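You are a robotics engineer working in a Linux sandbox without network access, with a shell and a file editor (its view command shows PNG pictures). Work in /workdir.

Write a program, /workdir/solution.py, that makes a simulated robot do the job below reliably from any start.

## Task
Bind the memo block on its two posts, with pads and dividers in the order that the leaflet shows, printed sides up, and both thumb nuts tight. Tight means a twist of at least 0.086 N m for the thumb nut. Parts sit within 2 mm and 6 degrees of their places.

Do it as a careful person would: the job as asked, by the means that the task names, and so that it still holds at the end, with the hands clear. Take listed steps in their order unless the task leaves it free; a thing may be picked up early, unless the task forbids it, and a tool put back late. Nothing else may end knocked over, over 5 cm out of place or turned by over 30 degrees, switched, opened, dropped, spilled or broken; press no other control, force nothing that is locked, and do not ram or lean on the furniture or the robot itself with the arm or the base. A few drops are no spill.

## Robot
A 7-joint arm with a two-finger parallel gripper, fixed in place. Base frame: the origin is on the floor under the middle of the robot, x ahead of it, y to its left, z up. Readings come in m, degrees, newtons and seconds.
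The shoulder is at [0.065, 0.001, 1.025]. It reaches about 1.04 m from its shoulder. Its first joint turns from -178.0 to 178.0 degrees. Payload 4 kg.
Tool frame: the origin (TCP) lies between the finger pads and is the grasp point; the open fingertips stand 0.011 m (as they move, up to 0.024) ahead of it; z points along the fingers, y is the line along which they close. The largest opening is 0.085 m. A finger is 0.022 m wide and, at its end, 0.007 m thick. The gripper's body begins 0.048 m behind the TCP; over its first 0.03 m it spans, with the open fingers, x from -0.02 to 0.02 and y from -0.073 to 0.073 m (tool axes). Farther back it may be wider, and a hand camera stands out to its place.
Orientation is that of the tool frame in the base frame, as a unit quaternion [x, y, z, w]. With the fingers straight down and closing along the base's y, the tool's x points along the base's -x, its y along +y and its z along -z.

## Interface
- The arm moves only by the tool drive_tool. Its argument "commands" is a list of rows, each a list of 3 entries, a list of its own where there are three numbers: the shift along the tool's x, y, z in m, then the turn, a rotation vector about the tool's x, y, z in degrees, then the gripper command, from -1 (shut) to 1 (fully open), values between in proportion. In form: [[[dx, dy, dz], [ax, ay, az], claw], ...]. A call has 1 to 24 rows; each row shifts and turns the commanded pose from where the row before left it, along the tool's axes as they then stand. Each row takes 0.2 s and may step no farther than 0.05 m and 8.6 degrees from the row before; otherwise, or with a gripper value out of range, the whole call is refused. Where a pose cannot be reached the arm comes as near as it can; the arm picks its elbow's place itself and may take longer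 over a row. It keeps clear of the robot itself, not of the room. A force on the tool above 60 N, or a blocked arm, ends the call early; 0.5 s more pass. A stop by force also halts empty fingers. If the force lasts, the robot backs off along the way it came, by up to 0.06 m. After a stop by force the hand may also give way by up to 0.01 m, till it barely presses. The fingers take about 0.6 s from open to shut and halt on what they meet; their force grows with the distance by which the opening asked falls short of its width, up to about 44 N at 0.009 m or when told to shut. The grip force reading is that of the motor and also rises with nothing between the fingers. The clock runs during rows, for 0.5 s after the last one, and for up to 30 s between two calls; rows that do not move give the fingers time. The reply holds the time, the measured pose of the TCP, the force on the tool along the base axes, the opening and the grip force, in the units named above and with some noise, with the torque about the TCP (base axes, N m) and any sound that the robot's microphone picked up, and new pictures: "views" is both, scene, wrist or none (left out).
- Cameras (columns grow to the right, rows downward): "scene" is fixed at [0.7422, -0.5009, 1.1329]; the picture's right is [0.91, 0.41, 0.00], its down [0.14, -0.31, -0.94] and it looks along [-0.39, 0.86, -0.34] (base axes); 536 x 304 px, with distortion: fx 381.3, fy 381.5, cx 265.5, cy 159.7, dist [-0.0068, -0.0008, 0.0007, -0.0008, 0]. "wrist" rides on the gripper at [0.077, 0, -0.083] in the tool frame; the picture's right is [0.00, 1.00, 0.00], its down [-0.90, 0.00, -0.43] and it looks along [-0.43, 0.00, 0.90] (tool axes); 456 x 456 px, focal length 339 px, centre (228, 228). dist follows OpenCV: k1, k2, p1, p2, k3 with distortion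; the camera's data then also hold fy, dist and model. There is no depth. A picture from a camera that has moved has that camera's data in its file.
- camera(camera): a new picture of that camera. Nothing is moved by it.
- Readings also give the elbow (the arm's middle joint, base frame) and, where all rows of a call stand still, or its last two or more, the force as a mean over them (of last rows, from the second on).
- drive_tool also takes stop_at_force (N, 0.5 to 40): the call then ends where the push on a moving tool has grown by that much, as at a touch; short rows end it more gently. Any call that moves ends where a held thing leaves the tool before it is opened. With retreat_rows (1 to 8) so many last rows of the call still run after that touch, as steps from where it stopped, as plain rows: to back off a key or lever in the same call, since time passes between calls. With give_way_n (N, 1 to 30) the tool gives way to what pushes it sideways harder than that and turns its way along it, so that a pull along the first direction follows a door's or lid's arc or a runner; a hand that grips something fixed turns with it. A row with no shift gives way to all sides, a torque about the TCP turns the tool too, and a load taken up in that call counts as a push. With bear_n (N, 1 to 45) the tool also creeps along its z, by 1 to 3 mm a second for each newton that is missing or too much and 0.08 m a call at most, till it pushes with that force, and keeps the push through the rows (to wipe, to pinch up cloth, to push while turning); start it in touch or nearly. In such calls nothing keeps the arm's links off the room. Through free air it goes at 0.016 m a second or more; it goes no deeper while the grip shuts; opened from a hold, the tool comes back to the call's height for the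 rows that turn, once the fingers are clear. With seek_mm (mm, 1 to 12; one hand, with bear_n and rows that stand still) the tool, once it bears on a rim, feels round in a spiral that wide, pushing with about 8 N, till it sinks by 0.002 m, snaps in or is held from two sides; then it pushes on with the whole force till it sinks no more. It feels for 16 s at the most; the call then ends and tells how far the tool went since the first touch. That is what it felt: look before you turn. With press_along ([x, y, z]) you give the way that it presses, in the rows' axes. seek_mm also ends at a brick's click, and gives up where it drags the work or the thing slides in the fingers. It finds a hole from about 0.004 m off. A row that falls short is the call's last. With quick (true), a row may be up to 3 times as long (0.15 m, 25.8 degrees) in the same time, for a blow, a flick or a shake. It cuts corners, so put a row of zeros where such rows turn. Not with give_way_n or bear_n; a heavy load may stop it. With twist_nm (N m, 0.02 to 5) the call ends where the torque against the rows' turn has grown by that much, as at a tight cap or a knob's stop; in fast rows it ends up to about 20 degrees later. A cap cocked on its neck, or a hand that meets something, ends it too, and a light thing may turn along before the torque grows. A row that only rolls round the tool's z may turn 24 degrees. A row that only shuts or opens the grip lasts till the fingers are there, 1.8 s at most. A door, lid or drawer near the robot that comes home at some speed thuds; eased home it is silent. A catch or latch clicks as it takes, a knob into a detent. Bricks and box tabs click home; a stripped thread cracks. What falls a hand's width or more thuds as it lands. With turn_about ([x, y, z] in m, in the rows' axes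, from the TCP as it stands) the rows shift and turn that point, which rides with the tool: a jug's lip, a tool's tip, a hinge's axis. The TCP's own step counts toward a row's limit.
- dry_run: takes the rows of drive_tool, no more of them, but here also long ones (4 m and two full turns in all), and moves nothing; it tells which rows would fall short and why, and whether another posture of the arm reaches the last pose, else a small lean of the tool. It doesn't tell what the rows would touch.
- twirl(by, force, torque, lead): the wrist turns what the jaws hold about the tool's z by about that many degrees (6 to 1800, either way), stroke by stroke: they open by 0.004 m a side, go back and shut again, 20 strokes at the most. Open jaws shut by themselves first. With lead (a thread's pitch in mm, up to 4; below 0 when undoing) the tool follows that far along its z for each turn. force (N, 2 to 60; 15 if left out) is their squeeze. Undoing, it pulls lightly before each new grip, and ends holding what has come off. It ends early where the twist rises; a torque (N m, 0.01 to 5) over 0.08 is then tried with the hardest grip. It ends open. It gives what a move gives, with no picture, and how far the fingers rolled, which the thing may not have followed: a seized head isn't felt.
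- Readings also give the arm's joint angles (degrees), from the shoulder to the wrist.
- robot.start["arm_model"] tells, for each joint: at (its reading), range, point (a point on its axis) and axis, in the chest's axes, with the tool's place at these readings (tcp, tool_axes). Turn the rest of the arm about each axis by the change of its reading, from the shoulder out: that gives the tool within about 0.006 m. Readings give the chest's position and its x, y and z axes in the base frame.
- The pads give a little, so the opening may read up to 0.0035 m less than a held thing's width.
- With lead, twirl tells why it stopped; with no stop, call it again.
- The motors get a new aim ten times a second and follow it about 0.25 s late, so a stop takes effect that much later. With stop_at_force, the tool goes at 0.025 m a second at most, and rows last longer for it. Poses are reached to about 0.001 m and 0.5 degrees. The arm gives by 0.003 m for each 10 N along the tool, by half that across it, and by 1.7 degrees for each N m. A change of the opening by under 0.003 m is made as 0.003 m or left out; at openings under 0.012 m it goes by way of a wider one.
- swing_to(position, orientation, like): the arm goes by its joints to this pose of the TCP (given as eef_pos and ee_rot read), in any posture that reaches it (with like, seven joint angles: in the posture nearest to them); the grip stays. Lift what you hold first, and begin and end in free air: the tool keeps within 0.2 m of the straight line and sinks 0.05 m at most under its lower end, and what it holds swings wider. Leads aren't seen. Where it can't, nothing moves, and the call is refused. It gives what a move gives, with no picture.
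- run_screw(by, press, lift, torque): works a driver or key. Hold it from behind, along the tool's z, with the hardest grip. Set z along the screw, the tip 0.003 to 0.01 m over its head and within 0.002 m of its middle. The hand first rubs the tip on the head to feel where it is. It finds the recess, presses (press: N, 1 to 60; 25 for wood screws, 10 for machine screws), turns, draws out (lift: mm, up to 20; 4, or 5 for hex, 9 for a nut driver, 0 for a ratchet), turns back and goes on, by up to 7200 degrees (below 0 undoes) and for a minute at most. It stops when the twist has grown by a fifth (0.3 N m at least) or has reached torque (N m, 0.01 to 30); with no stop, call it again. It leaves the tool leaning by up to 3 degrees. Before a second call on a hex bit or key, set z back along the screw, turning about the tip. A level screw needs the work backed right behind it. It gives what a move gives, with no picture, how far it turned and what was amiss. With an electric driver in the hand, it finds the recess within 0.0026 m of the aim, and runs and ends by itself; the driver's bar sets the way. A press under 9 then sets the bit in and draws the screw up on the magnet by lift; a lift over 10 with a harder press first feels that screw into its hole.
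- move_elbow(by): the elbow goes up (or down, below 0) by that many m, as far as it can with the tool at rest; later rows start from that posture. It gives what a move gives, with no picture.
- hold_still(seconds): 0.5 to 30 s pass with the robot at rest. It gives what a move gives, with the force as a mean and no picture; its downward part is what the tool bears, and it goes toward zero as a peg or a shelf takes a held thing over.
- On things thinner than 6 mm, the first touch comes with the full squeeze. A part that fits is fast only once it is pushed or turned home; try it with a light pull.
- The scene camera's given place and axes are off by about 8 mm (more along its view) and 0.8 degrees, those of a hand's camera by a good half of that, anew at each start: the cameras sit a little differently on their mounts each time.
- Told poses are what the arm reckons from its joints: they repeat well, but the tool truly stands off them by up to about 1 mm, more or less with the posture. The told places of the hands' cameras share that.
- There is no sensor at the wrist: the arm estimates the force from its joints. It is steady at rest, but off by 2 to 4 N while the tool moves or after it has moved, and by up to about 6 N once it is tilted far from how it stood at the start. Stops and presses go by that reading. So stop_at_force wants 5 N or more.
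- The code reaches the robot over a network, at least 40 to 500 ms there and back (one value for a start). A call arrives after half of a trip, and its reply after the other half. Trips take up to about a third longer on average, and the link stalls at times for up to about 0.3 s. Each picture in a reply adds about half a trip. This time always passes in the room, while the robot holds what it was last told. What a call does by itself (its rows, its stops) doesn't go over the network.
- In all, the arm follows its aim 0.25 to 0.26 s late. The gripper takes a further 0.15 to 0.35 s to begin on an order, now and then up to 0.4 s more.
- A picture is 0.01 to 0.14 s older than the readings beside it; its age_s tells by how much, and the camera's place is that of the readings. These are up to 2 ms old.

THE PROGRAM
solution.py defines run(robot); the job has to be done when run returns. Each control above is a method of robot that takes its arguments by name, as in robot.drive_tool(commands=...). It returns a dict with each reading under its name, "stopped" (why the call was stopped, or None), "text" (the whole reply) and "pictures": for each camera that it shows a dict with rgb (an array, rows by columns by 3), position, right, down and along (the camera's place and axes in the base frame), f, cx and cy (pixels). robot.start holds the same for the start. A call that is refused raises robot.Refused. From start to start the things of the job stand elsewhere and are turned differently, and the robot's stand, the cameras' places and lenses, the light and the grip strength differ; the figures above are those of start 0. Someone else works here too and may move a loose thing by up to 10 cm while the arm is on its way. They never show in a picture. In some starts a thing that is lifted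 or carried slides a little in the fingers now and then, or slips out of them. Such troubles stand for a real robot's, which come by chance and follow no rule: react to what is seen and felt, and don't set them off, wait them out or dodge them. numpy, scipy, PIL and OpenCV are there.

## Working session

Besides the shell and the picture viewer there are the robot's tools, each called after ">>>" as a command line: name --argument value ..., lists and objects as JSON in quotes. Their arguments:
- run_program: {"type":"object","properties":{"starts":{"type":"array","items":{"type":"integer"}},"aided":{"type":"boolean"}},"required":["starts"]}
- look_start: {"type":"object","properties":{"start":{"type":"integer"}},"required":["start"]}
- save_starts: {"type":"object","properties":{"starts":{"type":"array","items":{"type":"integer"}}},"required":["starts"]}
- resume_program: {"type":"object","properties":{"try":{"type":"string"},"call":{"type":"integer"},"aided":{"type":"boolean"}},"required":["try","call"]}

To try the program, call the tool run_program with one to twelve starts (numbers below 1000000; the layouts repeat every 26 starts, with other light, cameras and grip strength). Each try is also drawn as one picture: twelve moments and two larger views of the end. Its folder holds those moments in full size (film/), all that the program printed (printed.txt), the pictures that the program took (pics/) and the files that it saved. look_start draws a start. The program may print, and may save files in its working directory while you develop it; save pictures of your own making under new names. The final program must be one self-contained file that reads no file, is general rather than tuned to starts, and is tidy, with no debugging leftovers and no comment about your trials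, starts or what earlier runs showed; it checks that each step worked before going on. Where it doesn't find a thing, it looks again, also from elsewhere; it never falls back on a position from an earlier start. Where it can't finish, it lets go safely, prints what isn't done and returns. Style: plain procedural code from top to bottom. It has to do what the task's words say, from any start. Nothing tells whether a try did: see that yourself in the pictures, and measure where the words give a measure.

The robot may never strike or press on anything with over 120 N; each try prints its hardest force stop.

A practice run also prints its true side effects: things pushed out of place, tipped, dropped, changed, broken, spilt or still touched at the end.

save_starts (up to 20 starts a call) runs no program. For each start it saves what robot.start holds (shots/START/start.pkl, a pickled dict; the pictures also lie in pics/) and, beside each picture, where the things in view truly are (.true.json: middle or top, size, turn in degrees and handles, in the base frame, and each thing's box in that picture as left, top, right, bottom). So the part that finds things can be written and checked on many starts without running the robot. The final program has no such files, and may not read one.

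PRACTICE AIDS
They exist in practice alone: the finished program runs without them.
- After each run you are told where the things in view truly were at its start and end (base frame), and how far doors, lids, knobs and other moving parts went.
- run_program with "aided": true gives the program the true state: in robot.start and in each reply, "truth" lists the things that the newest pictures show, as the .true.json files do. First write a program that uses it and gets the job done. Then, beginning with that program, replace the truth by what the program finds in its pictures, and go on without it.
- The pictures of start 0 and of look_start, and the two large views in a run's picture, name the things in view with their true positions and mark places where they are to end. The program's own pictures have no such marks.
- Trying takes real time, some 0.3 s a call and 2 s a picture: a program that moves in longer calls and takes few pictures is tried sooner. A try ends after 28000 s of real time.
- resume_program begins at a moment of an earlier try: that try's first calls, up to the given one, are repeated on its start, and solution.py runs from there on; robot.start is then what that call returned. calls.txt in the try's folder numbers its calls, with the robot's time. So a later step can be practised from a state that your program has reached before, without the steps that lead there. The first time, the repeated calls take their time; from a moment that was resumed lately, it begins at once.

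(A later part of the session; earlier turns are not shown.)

```bash
cd /workdir; cat src/i_scene.py
```

```text
# ---------------------------------------------------------------- the scene

def table_bearing(picture):
    """The direction of the green table, from the scene camera's picture."""
    view = make_view(picture, FULL_GAP)
    red, blue, level = np.moveaxis(log_colours(view), 2, 0)
    points = grid((0.9, 0.9), 0.01) + TABLE_Z * UP
    green = sample(((red < -0.06) & (blue < -0.06) & (level > 3.5)).astype(np.float32), project(view, points)) > 0.5
    spots = points[green & (abs(np.linalg.norm(points[..., :2], axis=2) - 0.6) < 0.3)]
    return np.percentile(heading((spots - SHOULDER).T), [4, 96]).mean()


def find_leaflet(job, views, pairs):
    """The leaflet is the leaning plane with the most spots on it."""
    spots = np.vstack([places[abs(miss) < 1.5 * MM] for miss, places in (crossing(pair, job.mount) for pair in pairs)])
    spots = spots[spots[:, 2] > job.table_z + 0.04]
    if len(spots) < 15:
        return False
    threes = spots[np.random.default_rng(0).integers(len(spots), size=(400, 3))]
    normals = unit(np.cross(threes[:, 1] - threes[:, 0], threes[:, 2] - threes[:, 0]))
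    on_plane = abs(np.einsum('kij,kj->ki', spots - threes[:, :1], normals)) < 3 * MM
    spots = spots[on_plane[np.argmax(on_plane.sum(axis=1) * (abs(abs(normals[:, 2]) - 0.5) < 0.3))]]
    normal = np.linalg.svd(spots - spots.mean(axis=0), full_matrices=False)[2][2]
    normal *= np.sign(normal[2])
    across = unit(np.cross(UP, normal))
    plane, points = pose(spots.mean(axis=0), np.c_[across, np.cross(normal, across), normal]), grid((0.4, 0.32), 0.004)
    paper, seen = mosaic(views, apply(plane, points), [lambda v: odds_of(v, job.leaflet.colours)])
    score, T = search(job.leaflet, points, (paper - 0.3) * seen, -paper, yaws=[0])
    job.leaflet.pose, share = fit(job.leaflet, plane @ T, views, first_miss=0.012)
    return score > 0.1 and share > 0.4


def read_order(job, view):
    """The pads and dividers in the order of the leaflet's steps 2 to 10, each of which draws its part above the rest."""
    tints = log_colours(view)[..., :2].copy()
    paper = np.median(sample(tints, project(view, apply(job.leaflet.pose, grid((0.07, 0.006), 0.002) + [0.1, 0.135, 0]))), axis=(0, 1))
    drawn = []
    for cell in range(1, 10):
        patch = grid((0.02, 0.004), 0.001) + [0.0804 * (cell % 5 - 2) + 0.001, 0.081 - 0.0875 * (cell // 5), 0]
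        drawn.append(np.median(sample(tints, project(view, apply(job.leaflet.pose, patch))), axis=(0, 1)) - paper)
    names = [*PADS, *TAB_MIDDLES]
    known = np.array([np.subtract(COLOURS[name][2], COLOURS['white'][2])[:2] for name in names])
    misfit = np.linalg.norm(np.array(drawn)[:, None] - known, axis=2)
    return [names[k] for k in linear_sum_assignment(misfit ** 2)[1]]


def map_table(job, views):
    """Finds the green table and the two boards on it, and lays a grid over it and its surroundings."""
    points = grid((0.7, 0.7), 0.004) + SHOULDER * [1, 1, 0] + 0.55 * toward(job.bearing) + job.table_z * UP
    layers = [lambda v, c=c: odds_of(v, c) for c in ([LABELS.index('table')], [LABELS.index('grey')], SHEET_COLOURS)]
    green, grey, other, seen = mosaic(views, points, layers, [leaflet_box(job)])
    patches = cv2.morphologyEx((green > 0.6).astype(np.uint8), cv2.MORPH_OPEN, np.ones((3, 3)))
    count, numbers, stats, _ = cv2.connectedComponentsWithStats(patches)
    large = np.isin(numbers, [k for k in range(1, count) if stats[k, cv2.CC_STAT_AREA] > 300])
    spots, open_to_boards = [points[large]], seen & (cv2.distanceTransform((~large).astype(np.uint8), cv2.DIST_L2, 5) < 75)
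    job.boards = []
    for _ in range(2):
        board = make_thing('board', ['grey'], (0.286, 0.264, BOARD_HEIGHT))
        score, T = search(board, points + BOARD_HEIGHT * UP, (1.5 * grey + other - 0.5) * open_to_boards, 0.3 * green - grey)
        ways = [fit(board, T @ pose(np.zeros(3), turn('z', yaw)), views, [leaflet_box(job)], LEVEL, 0.012) for yaw in (0, 90)]
        board.pose, share = max(ways, key=lambda entry: entry[1])
        if score > 0.3 and share > 0.25:
            job.boards.append(board)
            spots.append(box_of(board, board.pose))
            open_to_boards &= (abs(apply(inverse(board.pose), points)[..., :2]) > board.half).any(axis=2)
    outline = cv2.convexHull(np.vstack(spots)[:, :2].astype(np.float32))[:, 0]
    middle, half = (outline.max(axis=0) + outline.min(axis=0)) / 2, np.ptp(outline, axis=0) / 2 + 0.1
    job.points = grid(np.ceil(half / 0.002) * 0.002, 0.002) + [*middle, 0]
    job.on_table = cv2.fillConvexPoly(np.zeros(job.points.shape[:2], np.uint8),
                                      ((outline - job.points[0, 0, :2]) / 0.002).astype(np.int32), 1)
    beside = cv2.distanceTransform(1 - job.on_table, cv2.DIST_L2, 5) < 50
    job.near_table = np.maximum(job.on_table, 0.4 * beside).astype(np.float32)


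def stack_height(job):
    return sum(part.thick for part in job.stack)


def free_posts(job):
    return [x for x in (-POST_X, POST_X) if x not in job.nuts_on]


def leaflet_box(job):
    return apply(job.leaflet.pose, corners_of((-0.216, -0.156, -0.03), (0.216, 0.156, 0.004)))


def post_boxes(job):
    """Boxes around the posts and the nuts that are on them."""
    sizes = [(x, 0.014, 0.015) if x in job.nuts_on else (x, 0.0035, 0.001) for x in (-POST_X, POST_X)]
    return [apply(job.base.pose, corners_of((x - half, POST_Y - half, stack_height(job)), (x + half, POST_Y + half, POST_TOP + above)))
            for x, half, above in sizes]


def stack_boxes(job):
    box = corners_of((-0.062, -0.026, 0), (0.062, 0.03, stack_height(job) + MM))
    return post_boxes(job) + [apply(job.base.pose, box)] * bool(job.stack)


def scan(job, thing, views, height, hiders, near=None):
    """Where on the table the views show the thing best, as a score and a level pose. Other parts may cover some of it."""
    points, allowed = job.points + height * UP, job.near_table
    if near is not None:
        allowed = allowed * (np.linalg.norm((points - near)[..., :2], axis=2) < 0.13 + thing.half[0])
    others = [c for c in SHEET_COLOURS if c not in thing.colours]
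    own, other, seen = mosaic(views, points, [lambda v: odds_of(v, thing.colours), lambda v: odds_of(v, others)], hiders)
    spots = cv2.erode(((own > 0.4) & (allowed > 0)).astype(np.uint8), np.ones((2, 2)))
    if spots.sum() < 20:
        return 0.0, None
    left, top, width, length = cv2.boundingRect(spots)
    area = np.s_[max(top - 40, 0):top + length + 40, max(left - 40, 0):left + width + 40]
    face = (1.5 * own + 0.65 * other - 0.5) * seen * allowed
    return search(thing, points[area], face[area], -2 * (own * job.near_table)[area])


def right_way_round(thing, T, views, hiders):
    """The pose or its half turn, whichever has the holes where they show."""
    if not len(thing.holes):
        return T
    return max((T, half_turned(T)), key=lambda way: hole_evidence(thing, way, views, hiders))


def settle_pose(thing, T, views, hiders, slack):
    """Fits a thing from a rough pose."""
    T = fit(thing, T, views, hiders, slack, 0.004 if thing.name == 'nut' else 0.008, with_bores=False)[0]
    return fit(thing, right_way_round(thing, T, views, hiders), views, hiders, slack, 0.004)


def laid_flat(job, thing, T, views, hiders):
    """A thing that seems to lie about flat on the table, a board or its rails lies exactly so."""
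    levels = job.table_z + np.array([0, BOARD_HEIGHT, BOARD_HEIGHT + RAIL_HEIGHT]) + thing.thick
    level = levels[np.argmin(abs(levels - T[2, 3]))]
    if angle_between(T[:3, 2], UP) > 3 or abs(max(T[2, 3], levels[0]) - level) > 1.5 * MM:
        return T
    sight = T[:3, 3] - views[-1].camera[:3, 3]
    flat = pose(T[:3, 3] + sight * (level - T[2, 3]) / sight[2], turn('z', heading(T[:3, 0])))
    flat, share = fit(thing, flat, views, hiders, LEVEL, 0.003)
    return flat if T[2, 3] < levels[0] or share > fit(thing, T, views, hiders, FIXED, 0)[1] - 0.05 else T


def in_sight(thing, T, views, hiders=()):
    """The share of the thing's face that the views reach."""
    return mosaic(views, apply(T, grid(thing.half, thing.half[1] / 4)), [], hiders)[0].mean()


def on_base(job, T):
    return np.linalg.norm((T - job.base.pose)[:2, 3]) < 0.12 and T[2, 3] > job.base.pose[2, 3] + MM


def look_alikes(job, thing):
    """Boxes around what could be mistaken for the thing: the leaflet, things that share a colour with it, and the glossy base."""
    rivals = {'strip': ('yellow', 'cover', 'white', 'nut'), 'nut': ('yellow', 'orange', 'cover', 'white', 'strip', 'nut')}
    boxes = [box_of(other, other.pose) for other in job.loose
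             if other is not thing and other.pose is not None and other.name in rivals.get(thing.name, ())]
    boxes = [leaflet_box(job)] + [box + 0.003 * unit(box - box.mean(axis=0)) for box in boxes]
    if thing.pose is not None and on_base(job, thing.pose):
        return boxes + post_boxes(job)
    return boxes + [box_of(job.base, job.base.pose), *stack_boxes(job)] * (thing.pose is not None or bool(thing.shades))


def slack_for(thing, slack):
    """The narrow strip shows too little of its roll for a fit to go by, and a nut too little of its tilt."""
    return {'strip': (*slack[:3], 0.002, *slack[4:]), 'nut': UPRIGHT}.get(thing.name, slack)


def is_itself(job, thing, T, views, hiders):
    """Whether it is this thing that lies there. In strong light only its flowers tell the cover from the white divider."""
    if face_share(thing, T, views, thing.colours, hiders, 0.95) < 0.08:
        return False
    if thing.name not in ('white', 'cover'):
        return True
    flowers = flowers_on(T, views, hiders)
    if len(flowers) > 1 and all(flowers):
        return thing.name == 'cover'
    return thing.name == 'white' or not any(other.name == 'white' and other.pose is not None
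                                            and np.linalg.norm((other.pose - T)[:2, 3]) < 0.012 for other in job.loose)


def check_face(thing, view):
    """Finds out from a close view of an uncovered sheet which of its faces is up."""
    if thing.tab is not None:
        as_thought, mirrored = (tab_share(thing, thing.pose, way * thing.tab, [view], ()) for way in (1, -1))
        turned = mirrored > 0.6 and as_thought < 0.2
    elif thing.name in PADS:
        turned = thing.upside_down == (lines_on(thing.pose, view) > 0.03)
    else:
        flowers = flowers_on(thing.pose, [view], ()) if thing.name == 'cover' else []
        turned = len(flowers) > 1 and thing.upside_down == any(flowers)
    if turned:
        turn_face(thing)


def peeps_out(thing, T, views, hiders):
    """Whether a thing that lies there, partly under others, would explain what the views show."""
    own, covered = (face_share(thing, T, views, colours, hiders, 0.95) for colours in (thing.colours[:1], [*thing.colours, *SHEET_COLOURS]))
    return thing.name != 'nut' and 0.1 < own < 0.7 and covered > 0.85


def locate_on_block(job, nut, view):
    """Where a nut stands on the stack, or None. It has the colours of the cover and the strip, so its round edge has to tell."""
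    hidden, shifts = [box for x, box in zip((-POST_X, POST_X), post_boxes(job)) if x in job.nuts_on], grid((0.066, 0.034), MM)
    level = pose((*job.base.pose[:2, 3], nut.pose[2, 3]), job.base.pose[:3, :3])
    scores = outline_scores(view, level, nut.rim, shifts, clear_of(view, hidden))
    peaks = scores == cv2.dilate(scores, np.ones((7, 7)))
    starts = [nut.pose] + [level @ pose(shift) for shift in shifts[peaks][np.argsort(-scores[peaks])[:8]]]
    T, share = max((fit(nut, start, [view], hidden, UPRIGHT, 0.002) for start in starts), key=lambda entry: entry[1])
    nut.share = share
    return T if share > 0.8 and in_sight(nut, T, [view], hidden) > 0.6 else None


def locate(job, thing, views):
    """Where the views show a loose thing. Its old pose holds if they don't reach there; with None it has gone from there."""
    old, hidden, is_nut = thing.pose, look_alikes(job, thing), thing.name == 'nut'
    if is_nut and old is not None and on_base(job, old):
        return locate_on_block(job, thing, views[-1]) if in_sight(thing, old, views[-1:]) > 0.9 else old
    expected = old is not None and in_sight(thing, old, views, hidden) > (0.98 if is_nut else 0.6)
    for _ in range(3):
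        score, T = scan(job, thing, views, job.table_z + 0.014 if old is None else old[2, 3], hidden, None if old is None else old[:3, 3])
        if score < (0.4 if is_nut else 0.12 if expected or old is None else 0.55):
            break
        seen = in_sight(thing, T, views, hidden)
        plain = face_share(thing, T, views, thing.colours, hidden) * seen > (0.45 if thing.name == 'cover' else 0.65)
        starts = [T] + [old] * bool(old is not None and np.linalg.norm(old[:2, 3] - T[:2, 3]) < 0.02)
        if seen < (0.98 if is_nut else 0.75) and (is_nut or len(starts) > 1):
            return old
        fits = [settle_pose(thing, start, views, hidden, slack_for(thing, FREE if plain else NEARLY_LEVEL)) for start in starts]
        T, share = max(fits, key=lambda entry: entry[1])
        thing.share = share
        if is_nut and (share < 0.5 or T[2, 3] < job.table_z + 0.004):
            return old
        if share > 0.2 and T[2, 3] < job.base.pose[2, 3] + POST_TOP + 0.03 and is_itself(job, thing, T, views, hidden):
            return laid_flat(job, thing, T, views, hidden)
        hidden.append(box_of(thing, T))
    return None if expected and not peeps_out(thing, old, views, look_alikes(job, thing)) else old


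def glimpse(job, thing, views):
    """Where a bit of the thing's colours peeps out, or else where it was last seen."""
    points = job.points + (job.table_z + 0.014) * UP
    own = mosaic(views, points, [lambda v: odds_of(v, thing.colours[:1])], look_alikes(job, thing))[0]
    own = cv2.GaussianBlur(own * job.on_table, (0, 0), 2)
    return points.reshape(-1, 3)[np.argmax(own)] if own.max() > 0.4 else thing.last_seen


def refresh(job, views):
    """Brings the poses of the loose things up to date."""
    for thing in job.loose:
        thing.pose = locate(job, thing, views)
        if thing.pose is not None:
            thing.last_seen = thing.pose[:3, 3]
        elif len(views) > 1:
            thing.last_seen = glimpse(job, thing, views)


def top_of_block(job):
    """The topmost sheet of the stack, or else the base, and its place in the base's axes."""
    sheets = [part for part in job.stack if part.name != 'strip']
    return (sheets[-1], pose((0, POST_Y - HOLE_Y, sum(part.thick for part in sheets)))) if sheets else (job.base, np.eye(4))


def find_base(job, views, hiders=()):
    """Looks for the base in the views: by the topmost sheet on it, or else by its own outline and its posts."""
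    hiders, (top, place) = [leaflet_box(job), *hiders], top_of_block(job)
    hiders += [box_of(board, board.pose) for board in job.boards if top is job.base]
    score, T = scan(job, top, views, job.table_z + BASE_HEIGHT + place[2, 3], hiders)
    if score < 0.3:
        return False
    T, share = settle_pose(top, T, views, hiders, LEVEL)
    posts = np.array([[(x, POST_Y, z) for z in np.linspace(0.015, POST_TOP, 12)] for x in (-POST_X, POST_X)])
    brass = [lambda view: odds_of(view, [LABELS.index(c) for c in ('brass', 'yellow', 'orange')])]
    T = max((T, half_turned(T)), key=lambda way: way[:3, 0] @ job.base.pose[:3, 0] if job.stack
            else mosaic(views, apply(way, posts), brass, hiders)[0].mean())
    job.base.pose = T @ inverse(place) if share > 0.4 else job.base.pose
    return share > 0.4


def refit_base(job, view, hiders):
    """Tells whether the block stands about where it was thought to, and if so makes its pose exact by the free posts."""
    top, place = top_of_block(job)
    T, share = fit(top, job.base.pose @ place, [view], [*hiders, *post_boxes(job)], LEVEL, 0.004, with_bores=False)
    rough, shifts, clear = T @ inverse(place), grid((0.002, 0.002), 0.0001), clear_of(view, hiders)
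    if share < 0.5:
        rough, share = fit(job.base, job.base.pose, [view], [*hiders, *stack_boxes(job)], LEVEL, 0.004)
    if share < 0.5 or np.linalg.norm(box_of(job.base, rough) - box_of(job.base, job.base.pose), axis=1).max() > 0.006:
        return False
    scores, length = [], min(POST_TOP - stack_height(job), 0.02)
    for tip in (rough @ pose((x, POST_Y, POST_TOP)) for x in free_posts(job)):
        near, around = (outline_scores(view, tip, post_outline(view, tip, length), spread * shifts, clear) for spread in (1, 4.5))
        if near.max() < 1.5 * np.median(around):
            return False
        scores.append(near - np.sum((shifts / 0.003) ** 2, axis=2))
    column = np.argmax(sum(score.max(axis=0) for score in scores))
    found = [shifts[np.argmax(score[:, column]), column] for score in scores]
    twist = (found[-1][1] - found[0][1]) / (2 * POST_X)
    job.base.pose = rough @ pose(np.mean(found, axis=0) + (POST_Y * twist, 0, 0), turn('z', np.degrees(twist)))
    return True
```

```bash
cd /workdir; cat src/j_plan.py
```

```text
# ---------------------------------------------------------------- keeping clear of things

def slabs_of(job, without=(), coarse=False):
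    """The top faces of all that stands on the table, as (pose, half sizes). The fingertips may brush rigid things,
    so these count a little lower than they are, and loose things a little higher."""
    slabs = [(job.leaflet.pose @ pose((0, 0, 0.008)), job.leaflet.half + 0.012),
             (pose(apply(job.leaflet.pose, (0, 0.15, 0)), turn('z', heading(job.leaflet.pose[:3, 0]))) @ pose((0, 0.03, 0.01)), (0.222, 0.04))]
    for board in job.boards:
        slabs.append((shifted(board.pose, -MM * UP), board.half + 1.5 * MM))
        slabs += [(board.pose @ pose((x, y, RAIL_HEIGHT - 0.5 * MM)), (0.004, 0.026)) for x, y in RAILS]
        slabs += [(board.pose @ pose((x, y, RAIL_HEIGHT - 0.5 * MM)), (0.004, 0.004)) for x, y in PINS]
    top = POST_TOP + 0.008 * bool(job.nuts_on)
    slabs.append((job.base.pose @ pose((0, 0, top * coarse)), job.base.half + 3 * MM))
    slabs.append((job.base.pose @ pose((0, -0.002, stack_height(job))), (0.061, 0.031)))
    slabs += [(job.base.pose @ pose((x, POST_Y, top)), [0.014 if x in job.nuts_on else 0.006] * 2) for x in (-POST_X, POST_X)]
    for thing in job.loose:
        if thing.pose is not None and not any(thing is other for other in without):
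            slabs.append((thing.pose @ pose((0, 0, 0.8 * MM)), thing.half + 1.5 * MM))
            if thing.tab is not None:
                slabs.append((thing.pose @ pose((thing.tab, -0.03, 0.8 * MM)), (0.0135, 0.0055)))
    return slabs


def headroom(job, slabs, points):
    """How high each point is above whatever lies under it."""
    room = points[..., 2] - job.table_z + MM
    low, high = points.reshape(-1, 3).min(axis=0), points.reshape(-1, 3).max(axis=0)
    for T, half in slabs:
        if np.linalg.norm((np.clip(T[:3, 3], low, high) - T[:3, 3])[:2]) < np.hypot(*half):
            local = apply(inverse(T), points)
            height = local[..., 2] / T[2, 2]
            over = (abs(local[..., 0] - height * T[2, 0]) < half[0]) & (abs(local[..., 1] - height * T[2, 1]) < half[1])
            room = np.where(over, np.minimum(room, height), room)
    return room


def fingertip_points(*gaps):
    return np.array([(x, side * (gap / 2 + y), tip_ahead(gap)) for gap in gaps for side in (-1, 1)
                     for x in np.linspace(-0.011, 0.011, 7) for y in (0, 0.007)])


def hand_points(gap):
    """Points on the fingers above their tips, the gripper's body, the camera and the wrist."""
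    boxes = finger_boxes(gap)
    boxes = boxes[1:3] + boxes[4:] + [corners_of((-0.02, -0.073, -0.078), (0.02, 0.073, -0.048)),
                                      corners_of((0.04, -0.04, -0.115), (0.1, 0.04, -0.075))]
    edges = [(a + b) / 2 for box in boxes for i, a in enumerate(box) for b in box[i:] if np.sum(a != b) < 2]
    return np.vstack([edges] + [round_rim((0, 0), 0.052, 8, 1)[:, :3] - back * UP for back in np.arange(0.1, 0.36, 0.05)])


def load_points(job):
    """Points on the hand and on what it holds, in the tool's axes."""
    points = [fingertip_points(job.gap), hand_points(job.gap)]
    if job.held is not None:
        points.append(apply(job.grip, grid(job.held.half, 0.02 if job.held.half[1] > 0.02 else 0.007).reshape(-1, 3) - job.held.thick * UP))
    return np.vstack(points)


def least_room(job, slabs, poses, points):
    return headroom(job, slabs, np.array([apply(T, points) for T in poses])).min()


def drawn_in(job, T, height, share):
    """The pose at another height, and this share of the way to an upright pose in the clear middle of the table."""
    middle = SHOULDER + 0.42 * toward(job.bearing)
    lean = Rotation.from_matrix(T[:3, :3] @ fingers_down(yaw_of(T)).T).as_rotvec()
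    position = T[:3, 3] + share * (middle - T[:3, 3])
    axes = Rotation.from_rotvec(lean * min(1, max(1 - share, 0.27 / (np.linalg.norm(lean) + 1e-9)))).as_matrix()
    return pose((*position[:2], height), axes @ fingers_down(yaw_of(T)))


def skimming(job, slabs, points, path):
    """The path with its heights changed so that the load is carried low and rises only where it has to."""
    places = np.array([T[:3, 3] for T in path])
    clouds = np.array([apply(T, points) for T in path])
    room = np.minimum(headroom(job, slabs, clouds).min(axis=1) - 0.014, clouds[..., 2].min(axis=1) - job.table_z - CARRY_HEIGHT)
    needs = np.r_[places[0, 2], (places[:, 2] - room)[1:-1], places[-1, 2]]
    apart = np.linalg.norm((clouds[1:] - clouds[:-1])[..., :2], axis=2)[:, -1].clip(0.008).cumsum()
    apart = abs(np.subtract.outer(*[np.r_[0, apart]] * 2))
    heights = (needs - 1.5 * np.maximum(apart - 0.016, 0)).max(axis=1)
    return through(path[0], *(shifted(T, (z - T[2, 3]) * UP) for T, z in zip(path, heights)), path[-1], step=0.018)


def route(job, start, goal):
    """The shortest low way from start to goal that the arm can follow with the hand and its load clear of everything."""
    slabs, points, loaded = slabs_of(job, coarse=True), load_points(job), job.held is not None
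    needed = min(0.012, least_room(job, slabs, (start, goal), points) - MM)
    lowest = min(start[2, 3], goal[2, 3])
    ways = [(rise * (1 + 4 * loaded) + 0.25 * max(shares) + 0.05 * sum(shares), rise, shares) for rise in (0, 0.025, 0.05, 0.08, 0.12, 0.18, 0.25)
            for shares in ((0, 0), (0.25, 0.25), (0.5, 0), (0, 0.5), (0.6, 0.6), (1, 0), (0, 1), (1, 1))]
    for _, rise, shares in sorted(ways):
        stops = [drawn_in(job, T, max(T[2, 3], lowest + rise), share) for T, share in zip((start, goal), shares)]
        close = through(start, *stops, goal, step=0.015)
        if loaded and rise == 0:
            close = skimming(job, slabs, points, close)
        if all(reachable(T, 0.006) for T in close[3:]) and least_room(job, slabs, close, points) > needed:
            return close if loaded else through(start, *stops, goal)
    return None


def travel(job, goal, gap=None):
    """Goes to a pose in free air. Where the arm doesn't get there, or its wrist has flipped, it rises and goes by its joints."""
    job.gap = job.gap if gap is None else gap
    raise_elbow(job)
    path = route(job, job.aim, goal) if job.reading['joint angles'][5] > 0 else None
    if path is not None and follow(job, path):
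        if off_aim(job) > 1.5 * MM:
            job.aim = job.tool
            move(job, goal)
        return True
    if job.held is not None and not holding(job):
        return False
    high = job.table_z + 0.27
    move(job, shifted(job.aim, 0.03 * UP), drawn_in(job, job.aim, high, 0.7))
    swing(job, drawn_in(job, goal, high, 0.7))
    path = route(job, job.aim, goal)
    return path is not None and follow(job, path)


def aimed_at(point, axes, distance):
    """The pose from which the camera has the point at that distance, a little above the middle of its picture."""
    sight = axes @ CAMERA_AXES @ unit(np.array([0, -0.17, 1]))
    return pose(point - distance * sight - axes @ CAMERA_AT, axes)


def viewpoint(job, point, distance, aside=0.0):
    """A pose within reach and clear of things from which to look down on the point, or that far to one side of it."""
    slabs, points, near_yaw = slabs_of(job, coarse=True), load_points(job), wrap(yaw_of(job.aim) - bearing(point))
    yaws = sorted((0, -25, 25, -50, 50), key=lambda yaw: abs(yaw - near_yaw))
    poses = [aimed_at(point, fingers_down(bearing(point) + yaw, lean), distance + further) @ pose((0, aside, 0))
             for further in (0, 0.05, 0.1) for lean in (15, 25, 35, 5, 45) for yaw in yaws]
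    return next((T for T in poses if reachable(T, -0.01) and least_room(job, slabs, [T], points) > 0.02), None)


def sighting_pose(job, hover):
    """A low pose near the hover pose from which the camera sees the free posts and the block past what the hand holds."""
    ahead, across = unit(hover[:3, 0] * (1, 1, 0)), unit(hover[:3, 1] * (1, 1, 0))
    (top, place), foot = top_of_block(job), max(stack_height(job), POST_TOP - 0.02)
    posts = np.vstack([corners_of((x - 0.007, POST_Y - 0.007, foot), (x + 0.007, POST_Y + 0.007, POST_TOP)) for x in free_posts(job)])
    marks = [apply(job.base.pose, posts), apply(job.base.pose @ place, top.rim[:, :3])]
    slabs, points = slabs_of(job, coarse=True), load_points(job)
    poses = [shifted(hover, rise * UP + side * across - back * ahead) for rise in (0.004, 0.02, 0.04, 0.07)
             for side in np.arange(-6, 7) * 0.015 for back in (0, 0.02, 0.04, 0.06)]
    for T in sorted(poses, key=lambda T: 4 * T[2, 3] + np.linalg.norm((T - hover)[:2, 3]) + np.linalg.norm((T - job.aim)[:2, 3])):
        view = Record(**{**vars(job.view), 'tool': T, 'camera': T @ pose(CAMERA_AT, CAMERA_AXES)})
        clear = clear_of(view, held_box(job, view))
        post_share, rim_share = (sample(clear, project(view, spots[None])).mean() for spots in marks)
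        if post_share > 0.999 and rim_share > 0.55 and reachable(T) and least_room(job, slabs, [T], points) > 0.005:
            return T
    return None


# ---------------------------------------------------------------- choosing grasps and places

def seat_of(job, thing):
    """Where the thing's top face lies once it is on its posts."""
    if thing.name == 'nut':
        return job.base.pose @ pose((free_posts(job)[0], POST_Y, stack_height(job) + thing.thick))
    return job.base.pose @ pose((0, POST_Y - thing.holes[0, 1], stack_height(job) + thing.thick))


def placing_pose(job, thing, grip):
    """The tool's pose that holds the thing just above its posts, or None if the arm can't take it with this grip."""
    seat = shifted(seat_of(job, thing), (POST_TOP - stack_height(job) + HOVER) * UP)
    if thing.name == 'nut':
        axes = fingers_down(bearing(seat[:3, 3]))
        return pose(seat[:3, 3] - axes @ grip[:3, 3], axes) if angle_between(grip[:3, 2], -UP) < 8 else None
    poses = [T @ inverse(grip) for T in [seat] + [half_turned(seat)] * (thing.name == 'strip')]
    leaflet, points = slabs_of(job)[:2], hand_points(0.06)
    return min((T for T in poses if reachable(T, -0.01) and abs(roll_of(T)) < MAX_ROLL - 5
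                and least_room(job, leaflet, [shifted(T, -0.04 * UP)], points) > 0.005), key=lambda T: abs(roll_of(T)), default=None)


def may_hide_another(job, thing):
    return any(other.pose is None and other.last_seen is not None and np.linalg.norm(other.last_seen - thing.pose[:3, 3]) < 0.07
               for other in job.loose)


def plan_grasps(job, thing, without=(), skew=0.0, roll=0.0):
    """The ways to take the thing across its width. A leaning fingertip bites even on a thin edge.
    Skew and roll turn the fingers from square to the thing's sides, about its normal and about its length."""
    is_nut, slabs, square = thing.name == 'nut', slabs_of(job, [thing, *without]), skew == roll == 0
    slant, drop = abs(np.tan(np.radians(skew))), thing.half[1] * abs(np.sin(np.radians(roll)))
    width = 2 * thing.half[1] * np.hypot(1, slant) + 0.012 * slant
    tips, hand = fingertip_points(width + OPEN_BY, width + OPEN_BY / 2, width), hand_points(width + OPEN_BY)
    wanted, least = (0.0095, 0.005) if is_nut else (0.0055, 0.0013 if square else 0.0005)
    if not is_nut and may_hide_another(job, thing):
        wanted = max(thing.thick - MM, 1.6 * MM)
    shifts = np.array([0.0]) if is_nut else np.arange(-0.048, 0.049, 0.004) * (1 - 0.6 * slant)
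    plans = []
    for spin in range(0, 360, 15 if is_nut else 180):
        frame = thing.pose @ pose(np.zeros(3), turn('x', roll) @ turn('z', spin + skew))
        for lean in (0, 15, 25, 35, 45) if is_nut else (14, 22, 30, 38, 46, 54):
            axes, up = fingers_down(0, lean), frame[:3, 2]
            bite = axes @ (-0.011, 0, tip_ahead(width))
            first = frame @ pose(-(bite + drop) * UP - (axes @ (0, 0, 0.016) if is_nut else bite + (0.005, 0, 0)) * (1, 0, 0), axes)
            moves = shifts[:, None, None] * thing.pose[:3, 0] - wanted * up
            lack = np.maximum(-headroom(job, slabs, apply(first, tips) + moves).min(axis=1),
                              0.003 - headroom(job, slabs, apply(first, hand) + moves).min(axis=1))
            for shift, depth in zip(shifts, wanted - np.maximum(lack, 0) * up[2]):
                T = shifted(first, shift * thing.pose[:3, 0] - depth * up)
                on_tab = thing.tab is not None and abs(shift + 0.002 * frame[:3, 0] @ thing.pose[:3, 0] - thing.tab) < 0.024 + 0.026 * slant
                if depth > least and not on_tab and abs(roll_of(T)) < MAX_ROLL - 12 and reachable(T) and reachable(shifted(T, 0.03 * up)):
                    cost = (abs(shift) / 0.03 + lean / 20 + max(0, wanted - 0.0015 - depth) / MM + (abs(skew) + abs(roll)) / 12
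                            + max(0, abs(roll_of(T)) - 125) / 20 + abs(roll_of(T)) / 300)
                    plans.append(Record(tool=T, up=up, width=width, depth=depth, cost=cost, square=square, spin=spin, lean=lean, shift=shift,
                                        skew=skew, roll=roll))
    return plans


def best_grasp(job, thing, to_bind):
    """The best grasp; for a thing that is to go on its posts, one that allows this without setting it down on the way."""
    plans, slope = plan_grasps(job, thing), np.degrees(np.arcsin(thing.pose[2, 1]))
    if thing.name != 'nut' and (len(thing.failed) > 1 or all(plan.depth < 0.002 for plan in plans)):
        ways = [(skew, -roll) for skew in (0, -12, 12, -20, 20, -28, 28) for roll in np.arange(0, slope * 1.1, np.copysign(4, slope)).tolist() or [0]]
        plans += [plan for skew, roll in ways[1:] for plan in plan_grasps(job, thing, (), skew, roll)]
    best, level = None, angle_between(thing.pose[:3, 2], UP) < 1
    for plan in sorted(plans, key=lambda plan: plan.cost):
        if best is not None and plan.cost - 3.0 * thing.upside_down > best.cost:
            break
        plan.cost += sum(2.0 for old in thing.failed if old.spin == plan.spin and abs(old.shift - plan.shift) < 0.012 and old.square == plan.square)
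        grip, plan.direct = inverse(plan.tool) @ thing.pose, to_bind and plan.square and (level or thing.name != 'nut')
        if thing.upside_down:
            plan.direct = plan.direct and plan.lean > 45 and plan.shift * np.sign(grip[0, 0]) < -0.035
            plan.cost -= 3.0 * plan.direct
        elif plan.direct:
            placing = placing_pose(job, thing, grip)
            plan.direct = placing is not None
            plan.cost += max(0, abs(roll_of(placing)) - 125) / 20 if plan.direct else 0.0
        plan.cost += 4.0 * (to_bind and not plan.direct)
        best = plan if best is None or plan.cost < best.cost else best
    return best


def lying_on(job, thing, views):
    """The loose things that lie on this one, as their heights and the colours where they overlap show."""
    found = []
    face = apply(thing.pose, grid(thing.half - MM, 0.002).reshape(-1, 3))
    if thing.tab is not None:
        face = np.vstack([face, apply(thing.pose, grid((0.011, 0.003), 0.002).reshape(-1, 3) + (thing.tab, -0.03, 0))])
    for other in job.loose:
        if other is thing or other.pose is None:
            continue
        local = apply(inverse(other.pose), face)
        under = (abs(local[:, :2]) < other.half - MM).all(axis=1)
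        if other.name == 'nut':
            under &= np.linalg.norm(local[:, :2], axis=1) < other.half[0] - MM
        if under.sum() > 2:
            alike = set(thing.colours) & set(other.colours)
            tints = [[c for c in t.colours if not (alike and LABELS[c] == 'glare')] for t in (other, thing)]
            theirs, own, _ = mosaic(views, face[None, under], [lambda v, c=c: odds_of(v, c) for c in tints])
            if np.mean(theirs - own) + np.clip(-local[under, 2].mean() / 0.004, -0.7, 0.7) > 0:
                found.append(other)
    return found


def free_places(job, thing):
    """The poses in which the held thing could lie flat with room for the fingers, the handiest first.
    Where a lost thing was last seen is not free."""
    slabs = slabs_of(job) + [(pose((*other.last_seen[:2], job.table_z + 0.017)), (0.05, 0.05))
                             for other in job.loose if other.pose is None and other.last_seen is not None]
    points = job.points[::2, ::2]
    ground = -headroom(job, slabs, points) + MM
    levels = [job.table_z] + [board.pose[2, 3] for board in job.boards]
    radius, places = np.linalg.norm((points - SHOULDER)[..., :2], axis=2), []
    crowded = cv2.distanceTransform((ground < job.table_z + 0.02).astype(np.uint8), cv2.DIST_L2, 5) * 0.004
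    inland = cv2.distanceTransform(job.on_table[::2, ::2], cv2.DIST_L2, 5) * 0.004
    cost = (0.5 * np.linalg.norm((points - job.aim[:3, 3])[..., :2], axis=2) + abs(radius - 0.5)
            + 3 * np.maximum(0.08 - np.minimum(crowded, inland), 0) + (radius > 0.67))
    needs, now = Record(name='space', half=np.maximum(thing.half + (0.008, 0.016), 0.03)), heading((job.aim @ job.grip)[:3, 0])
    for yaw in range(0, 180, 15):
        face = stencils(needs, yaw, 0.004, 0.009)[0]
        for level in levels:
            flat = (abs(ground - level) < 0.2 * MM) & (inland > 0)
            fits = (cv2.filter2D(flat.astype(np.float32), -1, face, borderType=cv2.BORDER_CONSTANT) > 0.9995) & (abs(radius - 0.53) < 0.2)
            places += [(cost[row, column] + abs(wrap(way - now)) / 900, (*points[row, column, :2], level + thing.thick), way)
                       for row, column in np.argwhere(fits[::2, ::2]) * 2 for way in (yaw, yaw + 180)]
    space = grid(needs.half, 0.004)
    for slot in [board.pose @ pose((x, y, RAIL_HEIGHT)) for board in job.boards for x, y in SLOTS if thing.name != 'nut']:
        if headroom(job, slabs, apply(slot, space)).min() > 0:
            at = np.argmin(np.linalg.norm((points - slot[:3, 3])[..., :2], axis=2))
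            places += [(cost.flat[at] - 0.1, tuple(slot[:3, 3] + thing.thick * UP), heading(way * slot[:3, 0])) for way in (1, -1)]
    return (pose(position, turn('z', yaw)) for _, position, yaw in sorted(places))


def can_lower_to(job, slabs, T):
    return (reachable(T, -0.01) and reachable(shifted(T, 0.04 * UP)) and abs(roll_of(T)) < 140
            and least_room(job, slabs, [T], hand_points(0.07)) > 0.004)


def parking_pose(job, thing):
    """A pose of the tool that lays the held thing down with the fingertips level, if possible so that the next grasp is a direct one."""
    unroll = Rotation.align_vectors([job.grip[:3, 2] * (1, 0, 1)], [job.grip[:3, 2]])[0].as_matrix()
    grip, slabs, tried = pose(job.grip[:3, 3], unroll @ job.grip[:3, :3]), slabs_of(job), []
    for place in free_places(job, thing):
        T = place @ inverse(grip)
        if all(abs(T - other)[:3].max() > 0.1 for other in tried) and can_lower_to(job, slabs, T):
            plan = best_grasp(job, Record(**{**vars(thing), 'pose': place, 'failed': []}), True)
            if plan is not None and plan.direct and plan.cost < 4:
                return T
            tried.append(T)
        if len(tried) > 30:
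            break
    return next(iter(tried), None)


def toppling_pose(job, thing):
    """A pose of the tool that stands the held sheet on its far end, leaning past upright over a free place, or None."""
    way, slabs = np.sign(job.grip[0, 0]), slabs_of(job)
    foot = pose((way * thing.half[0], 0, 0))
    for place in free_places(job, thing):
        T = place @ inverse(foot) @ pose(np.zeros(3), turn('y', way * TOPPLE)) @ inverse(job.grip @ foot)
        if abs(roll_of(T)) > 60 and can_lower_to(job, slabs, T):
            return T
    return None


def tips_over(place, yaw, lean):
    """The tool's pose that has the fingertips just clear of the ground, on both sides of a nut at this place."""
    axes = fingers_down(yaw, lean)
    return pose(place[:3, 3] + (0.011 * (abs(axes[2, 0]) - 1) - 0.0005) * UP - tip_ahead(0.022) * axes[:, 2], axes)


def tipping_place(job):
    """A free place for the held nut at which the hand has room to lean back and forth, or None."""
    slabs = slabs_of(job)
    for place in free_places(job, job.held):
        T = place @ inverse(job.grip)
        if all(can_lower_to(job, slabs, way) for way in [T] + [tips_over(place, yaw_of(T), lean) for lean in np.linspace(*NUT_TIPPING, 5)]):
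            return place
    return None


def leans(thing):
    """Whether the thing stands on one long edge and leans against something with the other."""
    return thing.name != 'nut' and bool(abs(thing.pose[2, 1]) > 0.26)


def sliding_pose(job, thing, slabs, shift, pushing):
    """A pose of the shut fingers from which they can push the thing at its end, or else drag it by its face, or None."""
    points = np.vstack([fingertip_points(0.012), hand_points(0.012)])
    if pushing:
        tip, behind = tip_ahead(0.012) * UP, thing.pose[:3, 3] - (thing.half[0] + 0.02) * unit(shift) - 0.004 * UP
        spots = [behind + aside * unit(thing.pose[:3, 2] * (1, 1, 0)) for aside in (0, 0.006, 0.012)]
        ways = [fingers_down(heading(shift) + yaw, lean) for lean in (0, 14, 30, 46) for yaw in (90, -90, 0, 180)]
    else:
        tip, face = np.array([-0.011, 0, tip_ahead(0.012)]), apply(thing.pose, grid(thing.half * (0.6, 0.4), 0.01).reshape(-1, 3))
        spots = sorted(face, key=lambda spot: np.linalg.norm(spot - thing.pose[:3, 3] - 0.01 * unit(shift)) + spot[2])
        ways = [fingers_down(bearing(thing.pose[:3, 3]) + yaw, lean) for lean in (14, 30, 46) for yaw in (0, -45, 45, -90, 90)]
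    for start in (pose(spot - axes @ tip, axes) for spot in spots for axes in ways):
        path = [shifted(start, 0.03 * UP)] + [shifted(start, share * shift) for share in np.linspace(0, 1, 9)]
        if all(reachable(T) and abs(roll_of(T)) < 140 for T in path) and least_room(job, slabs, path, points) > 1.5 * MM:
            return start
    return None


def free_after(job, thing, without, shift):
    """Whether the thing can be taken once it is slid by this shift. A leaning one drops when nothing holds it up any more."""
    end = shifted(thing.pose, shift)
    flat = pose(end[:3, 3], turn('z', heading(end[:3, 0])))
    room = headroom(job, slabs_of(job, without), apply(flat, grid(thing.half + 0.005, 0.005))).min()
    if leans(thing) and room > thing.thick:
        end = shifted(flat, (thing.thick + MM - room) * UP)
    return any(plan.depth > 0.002 for plan in plan_grasps(job, Record(**{**vars(thing), 'pose': end}), without))


def open_shifts(job, thing, slabs, inward, spacing):
    """The shifts by which the thing could slide without meeting anything or leaving the table, short and inward ones first."""
    underside = apply(thing.pose, grid(thing.half - 4 * MM, 0.005) - thing.thick * UP)
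    room, spots = min(headroom(job, slabs, underside).min(), 0), underside[..., :2] - job.points[0, 0, :2]
    ways = [toward(heading(thing.pose[:3, 0]) + angle) for angle in range(0, 360, spacing)]
    ways = sorted((way for way in ways if way @ thing.pose[:3, 2] < 0.15), key=lambda way: -way @ inward)
    return [shift for shift in (length * way for length in (0.03, 0.05, 0.08, 0.12, 0.16) for way in ways)
            if sample(job.on_table, (spots + shift[:2]) / 0.002).all()
            and headroom(job, slabs, underside + np.linspace(0.2, 1, 9).reshape(-1, 1, 1, 1) * shift).min() > room - MM]


def plan_slide(job, thing):
    """A slide that brings a thing to where it can be taken, or else nearer to the middle of the table, or None.
    Fingers slip on a steeply leaning face, so a leaning thing is pushed if there is room for that."""
    inward = SHOULDER + 0.45 * toward(job.bearing) - thing.pose[:3, 3]
    for pushing in [True] * leans(thing) + [False]:
        for without, to_free in (([thing], True), (job.loose, True), ([thing], False)):
            slabs = slabs_of(job, without)
            shifts = open_shifts(job, thing, slabs, inward, 180 if pushing else 15)
            for shift in shifts if to_free else sorted(shifts, key=lambda shift: np.linalg.norm(inward - shift)):
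                if not to_free or free_after(job, thing, without, shift):
                    start = sliding_pose(job, thing, slabs, shift + 0.01 * unit(shift), pushing)
                    if start is not None:
                        return Record(start=start, shift=shift + 0.01 * unit(shift), pushing=pushing)
    return None
```

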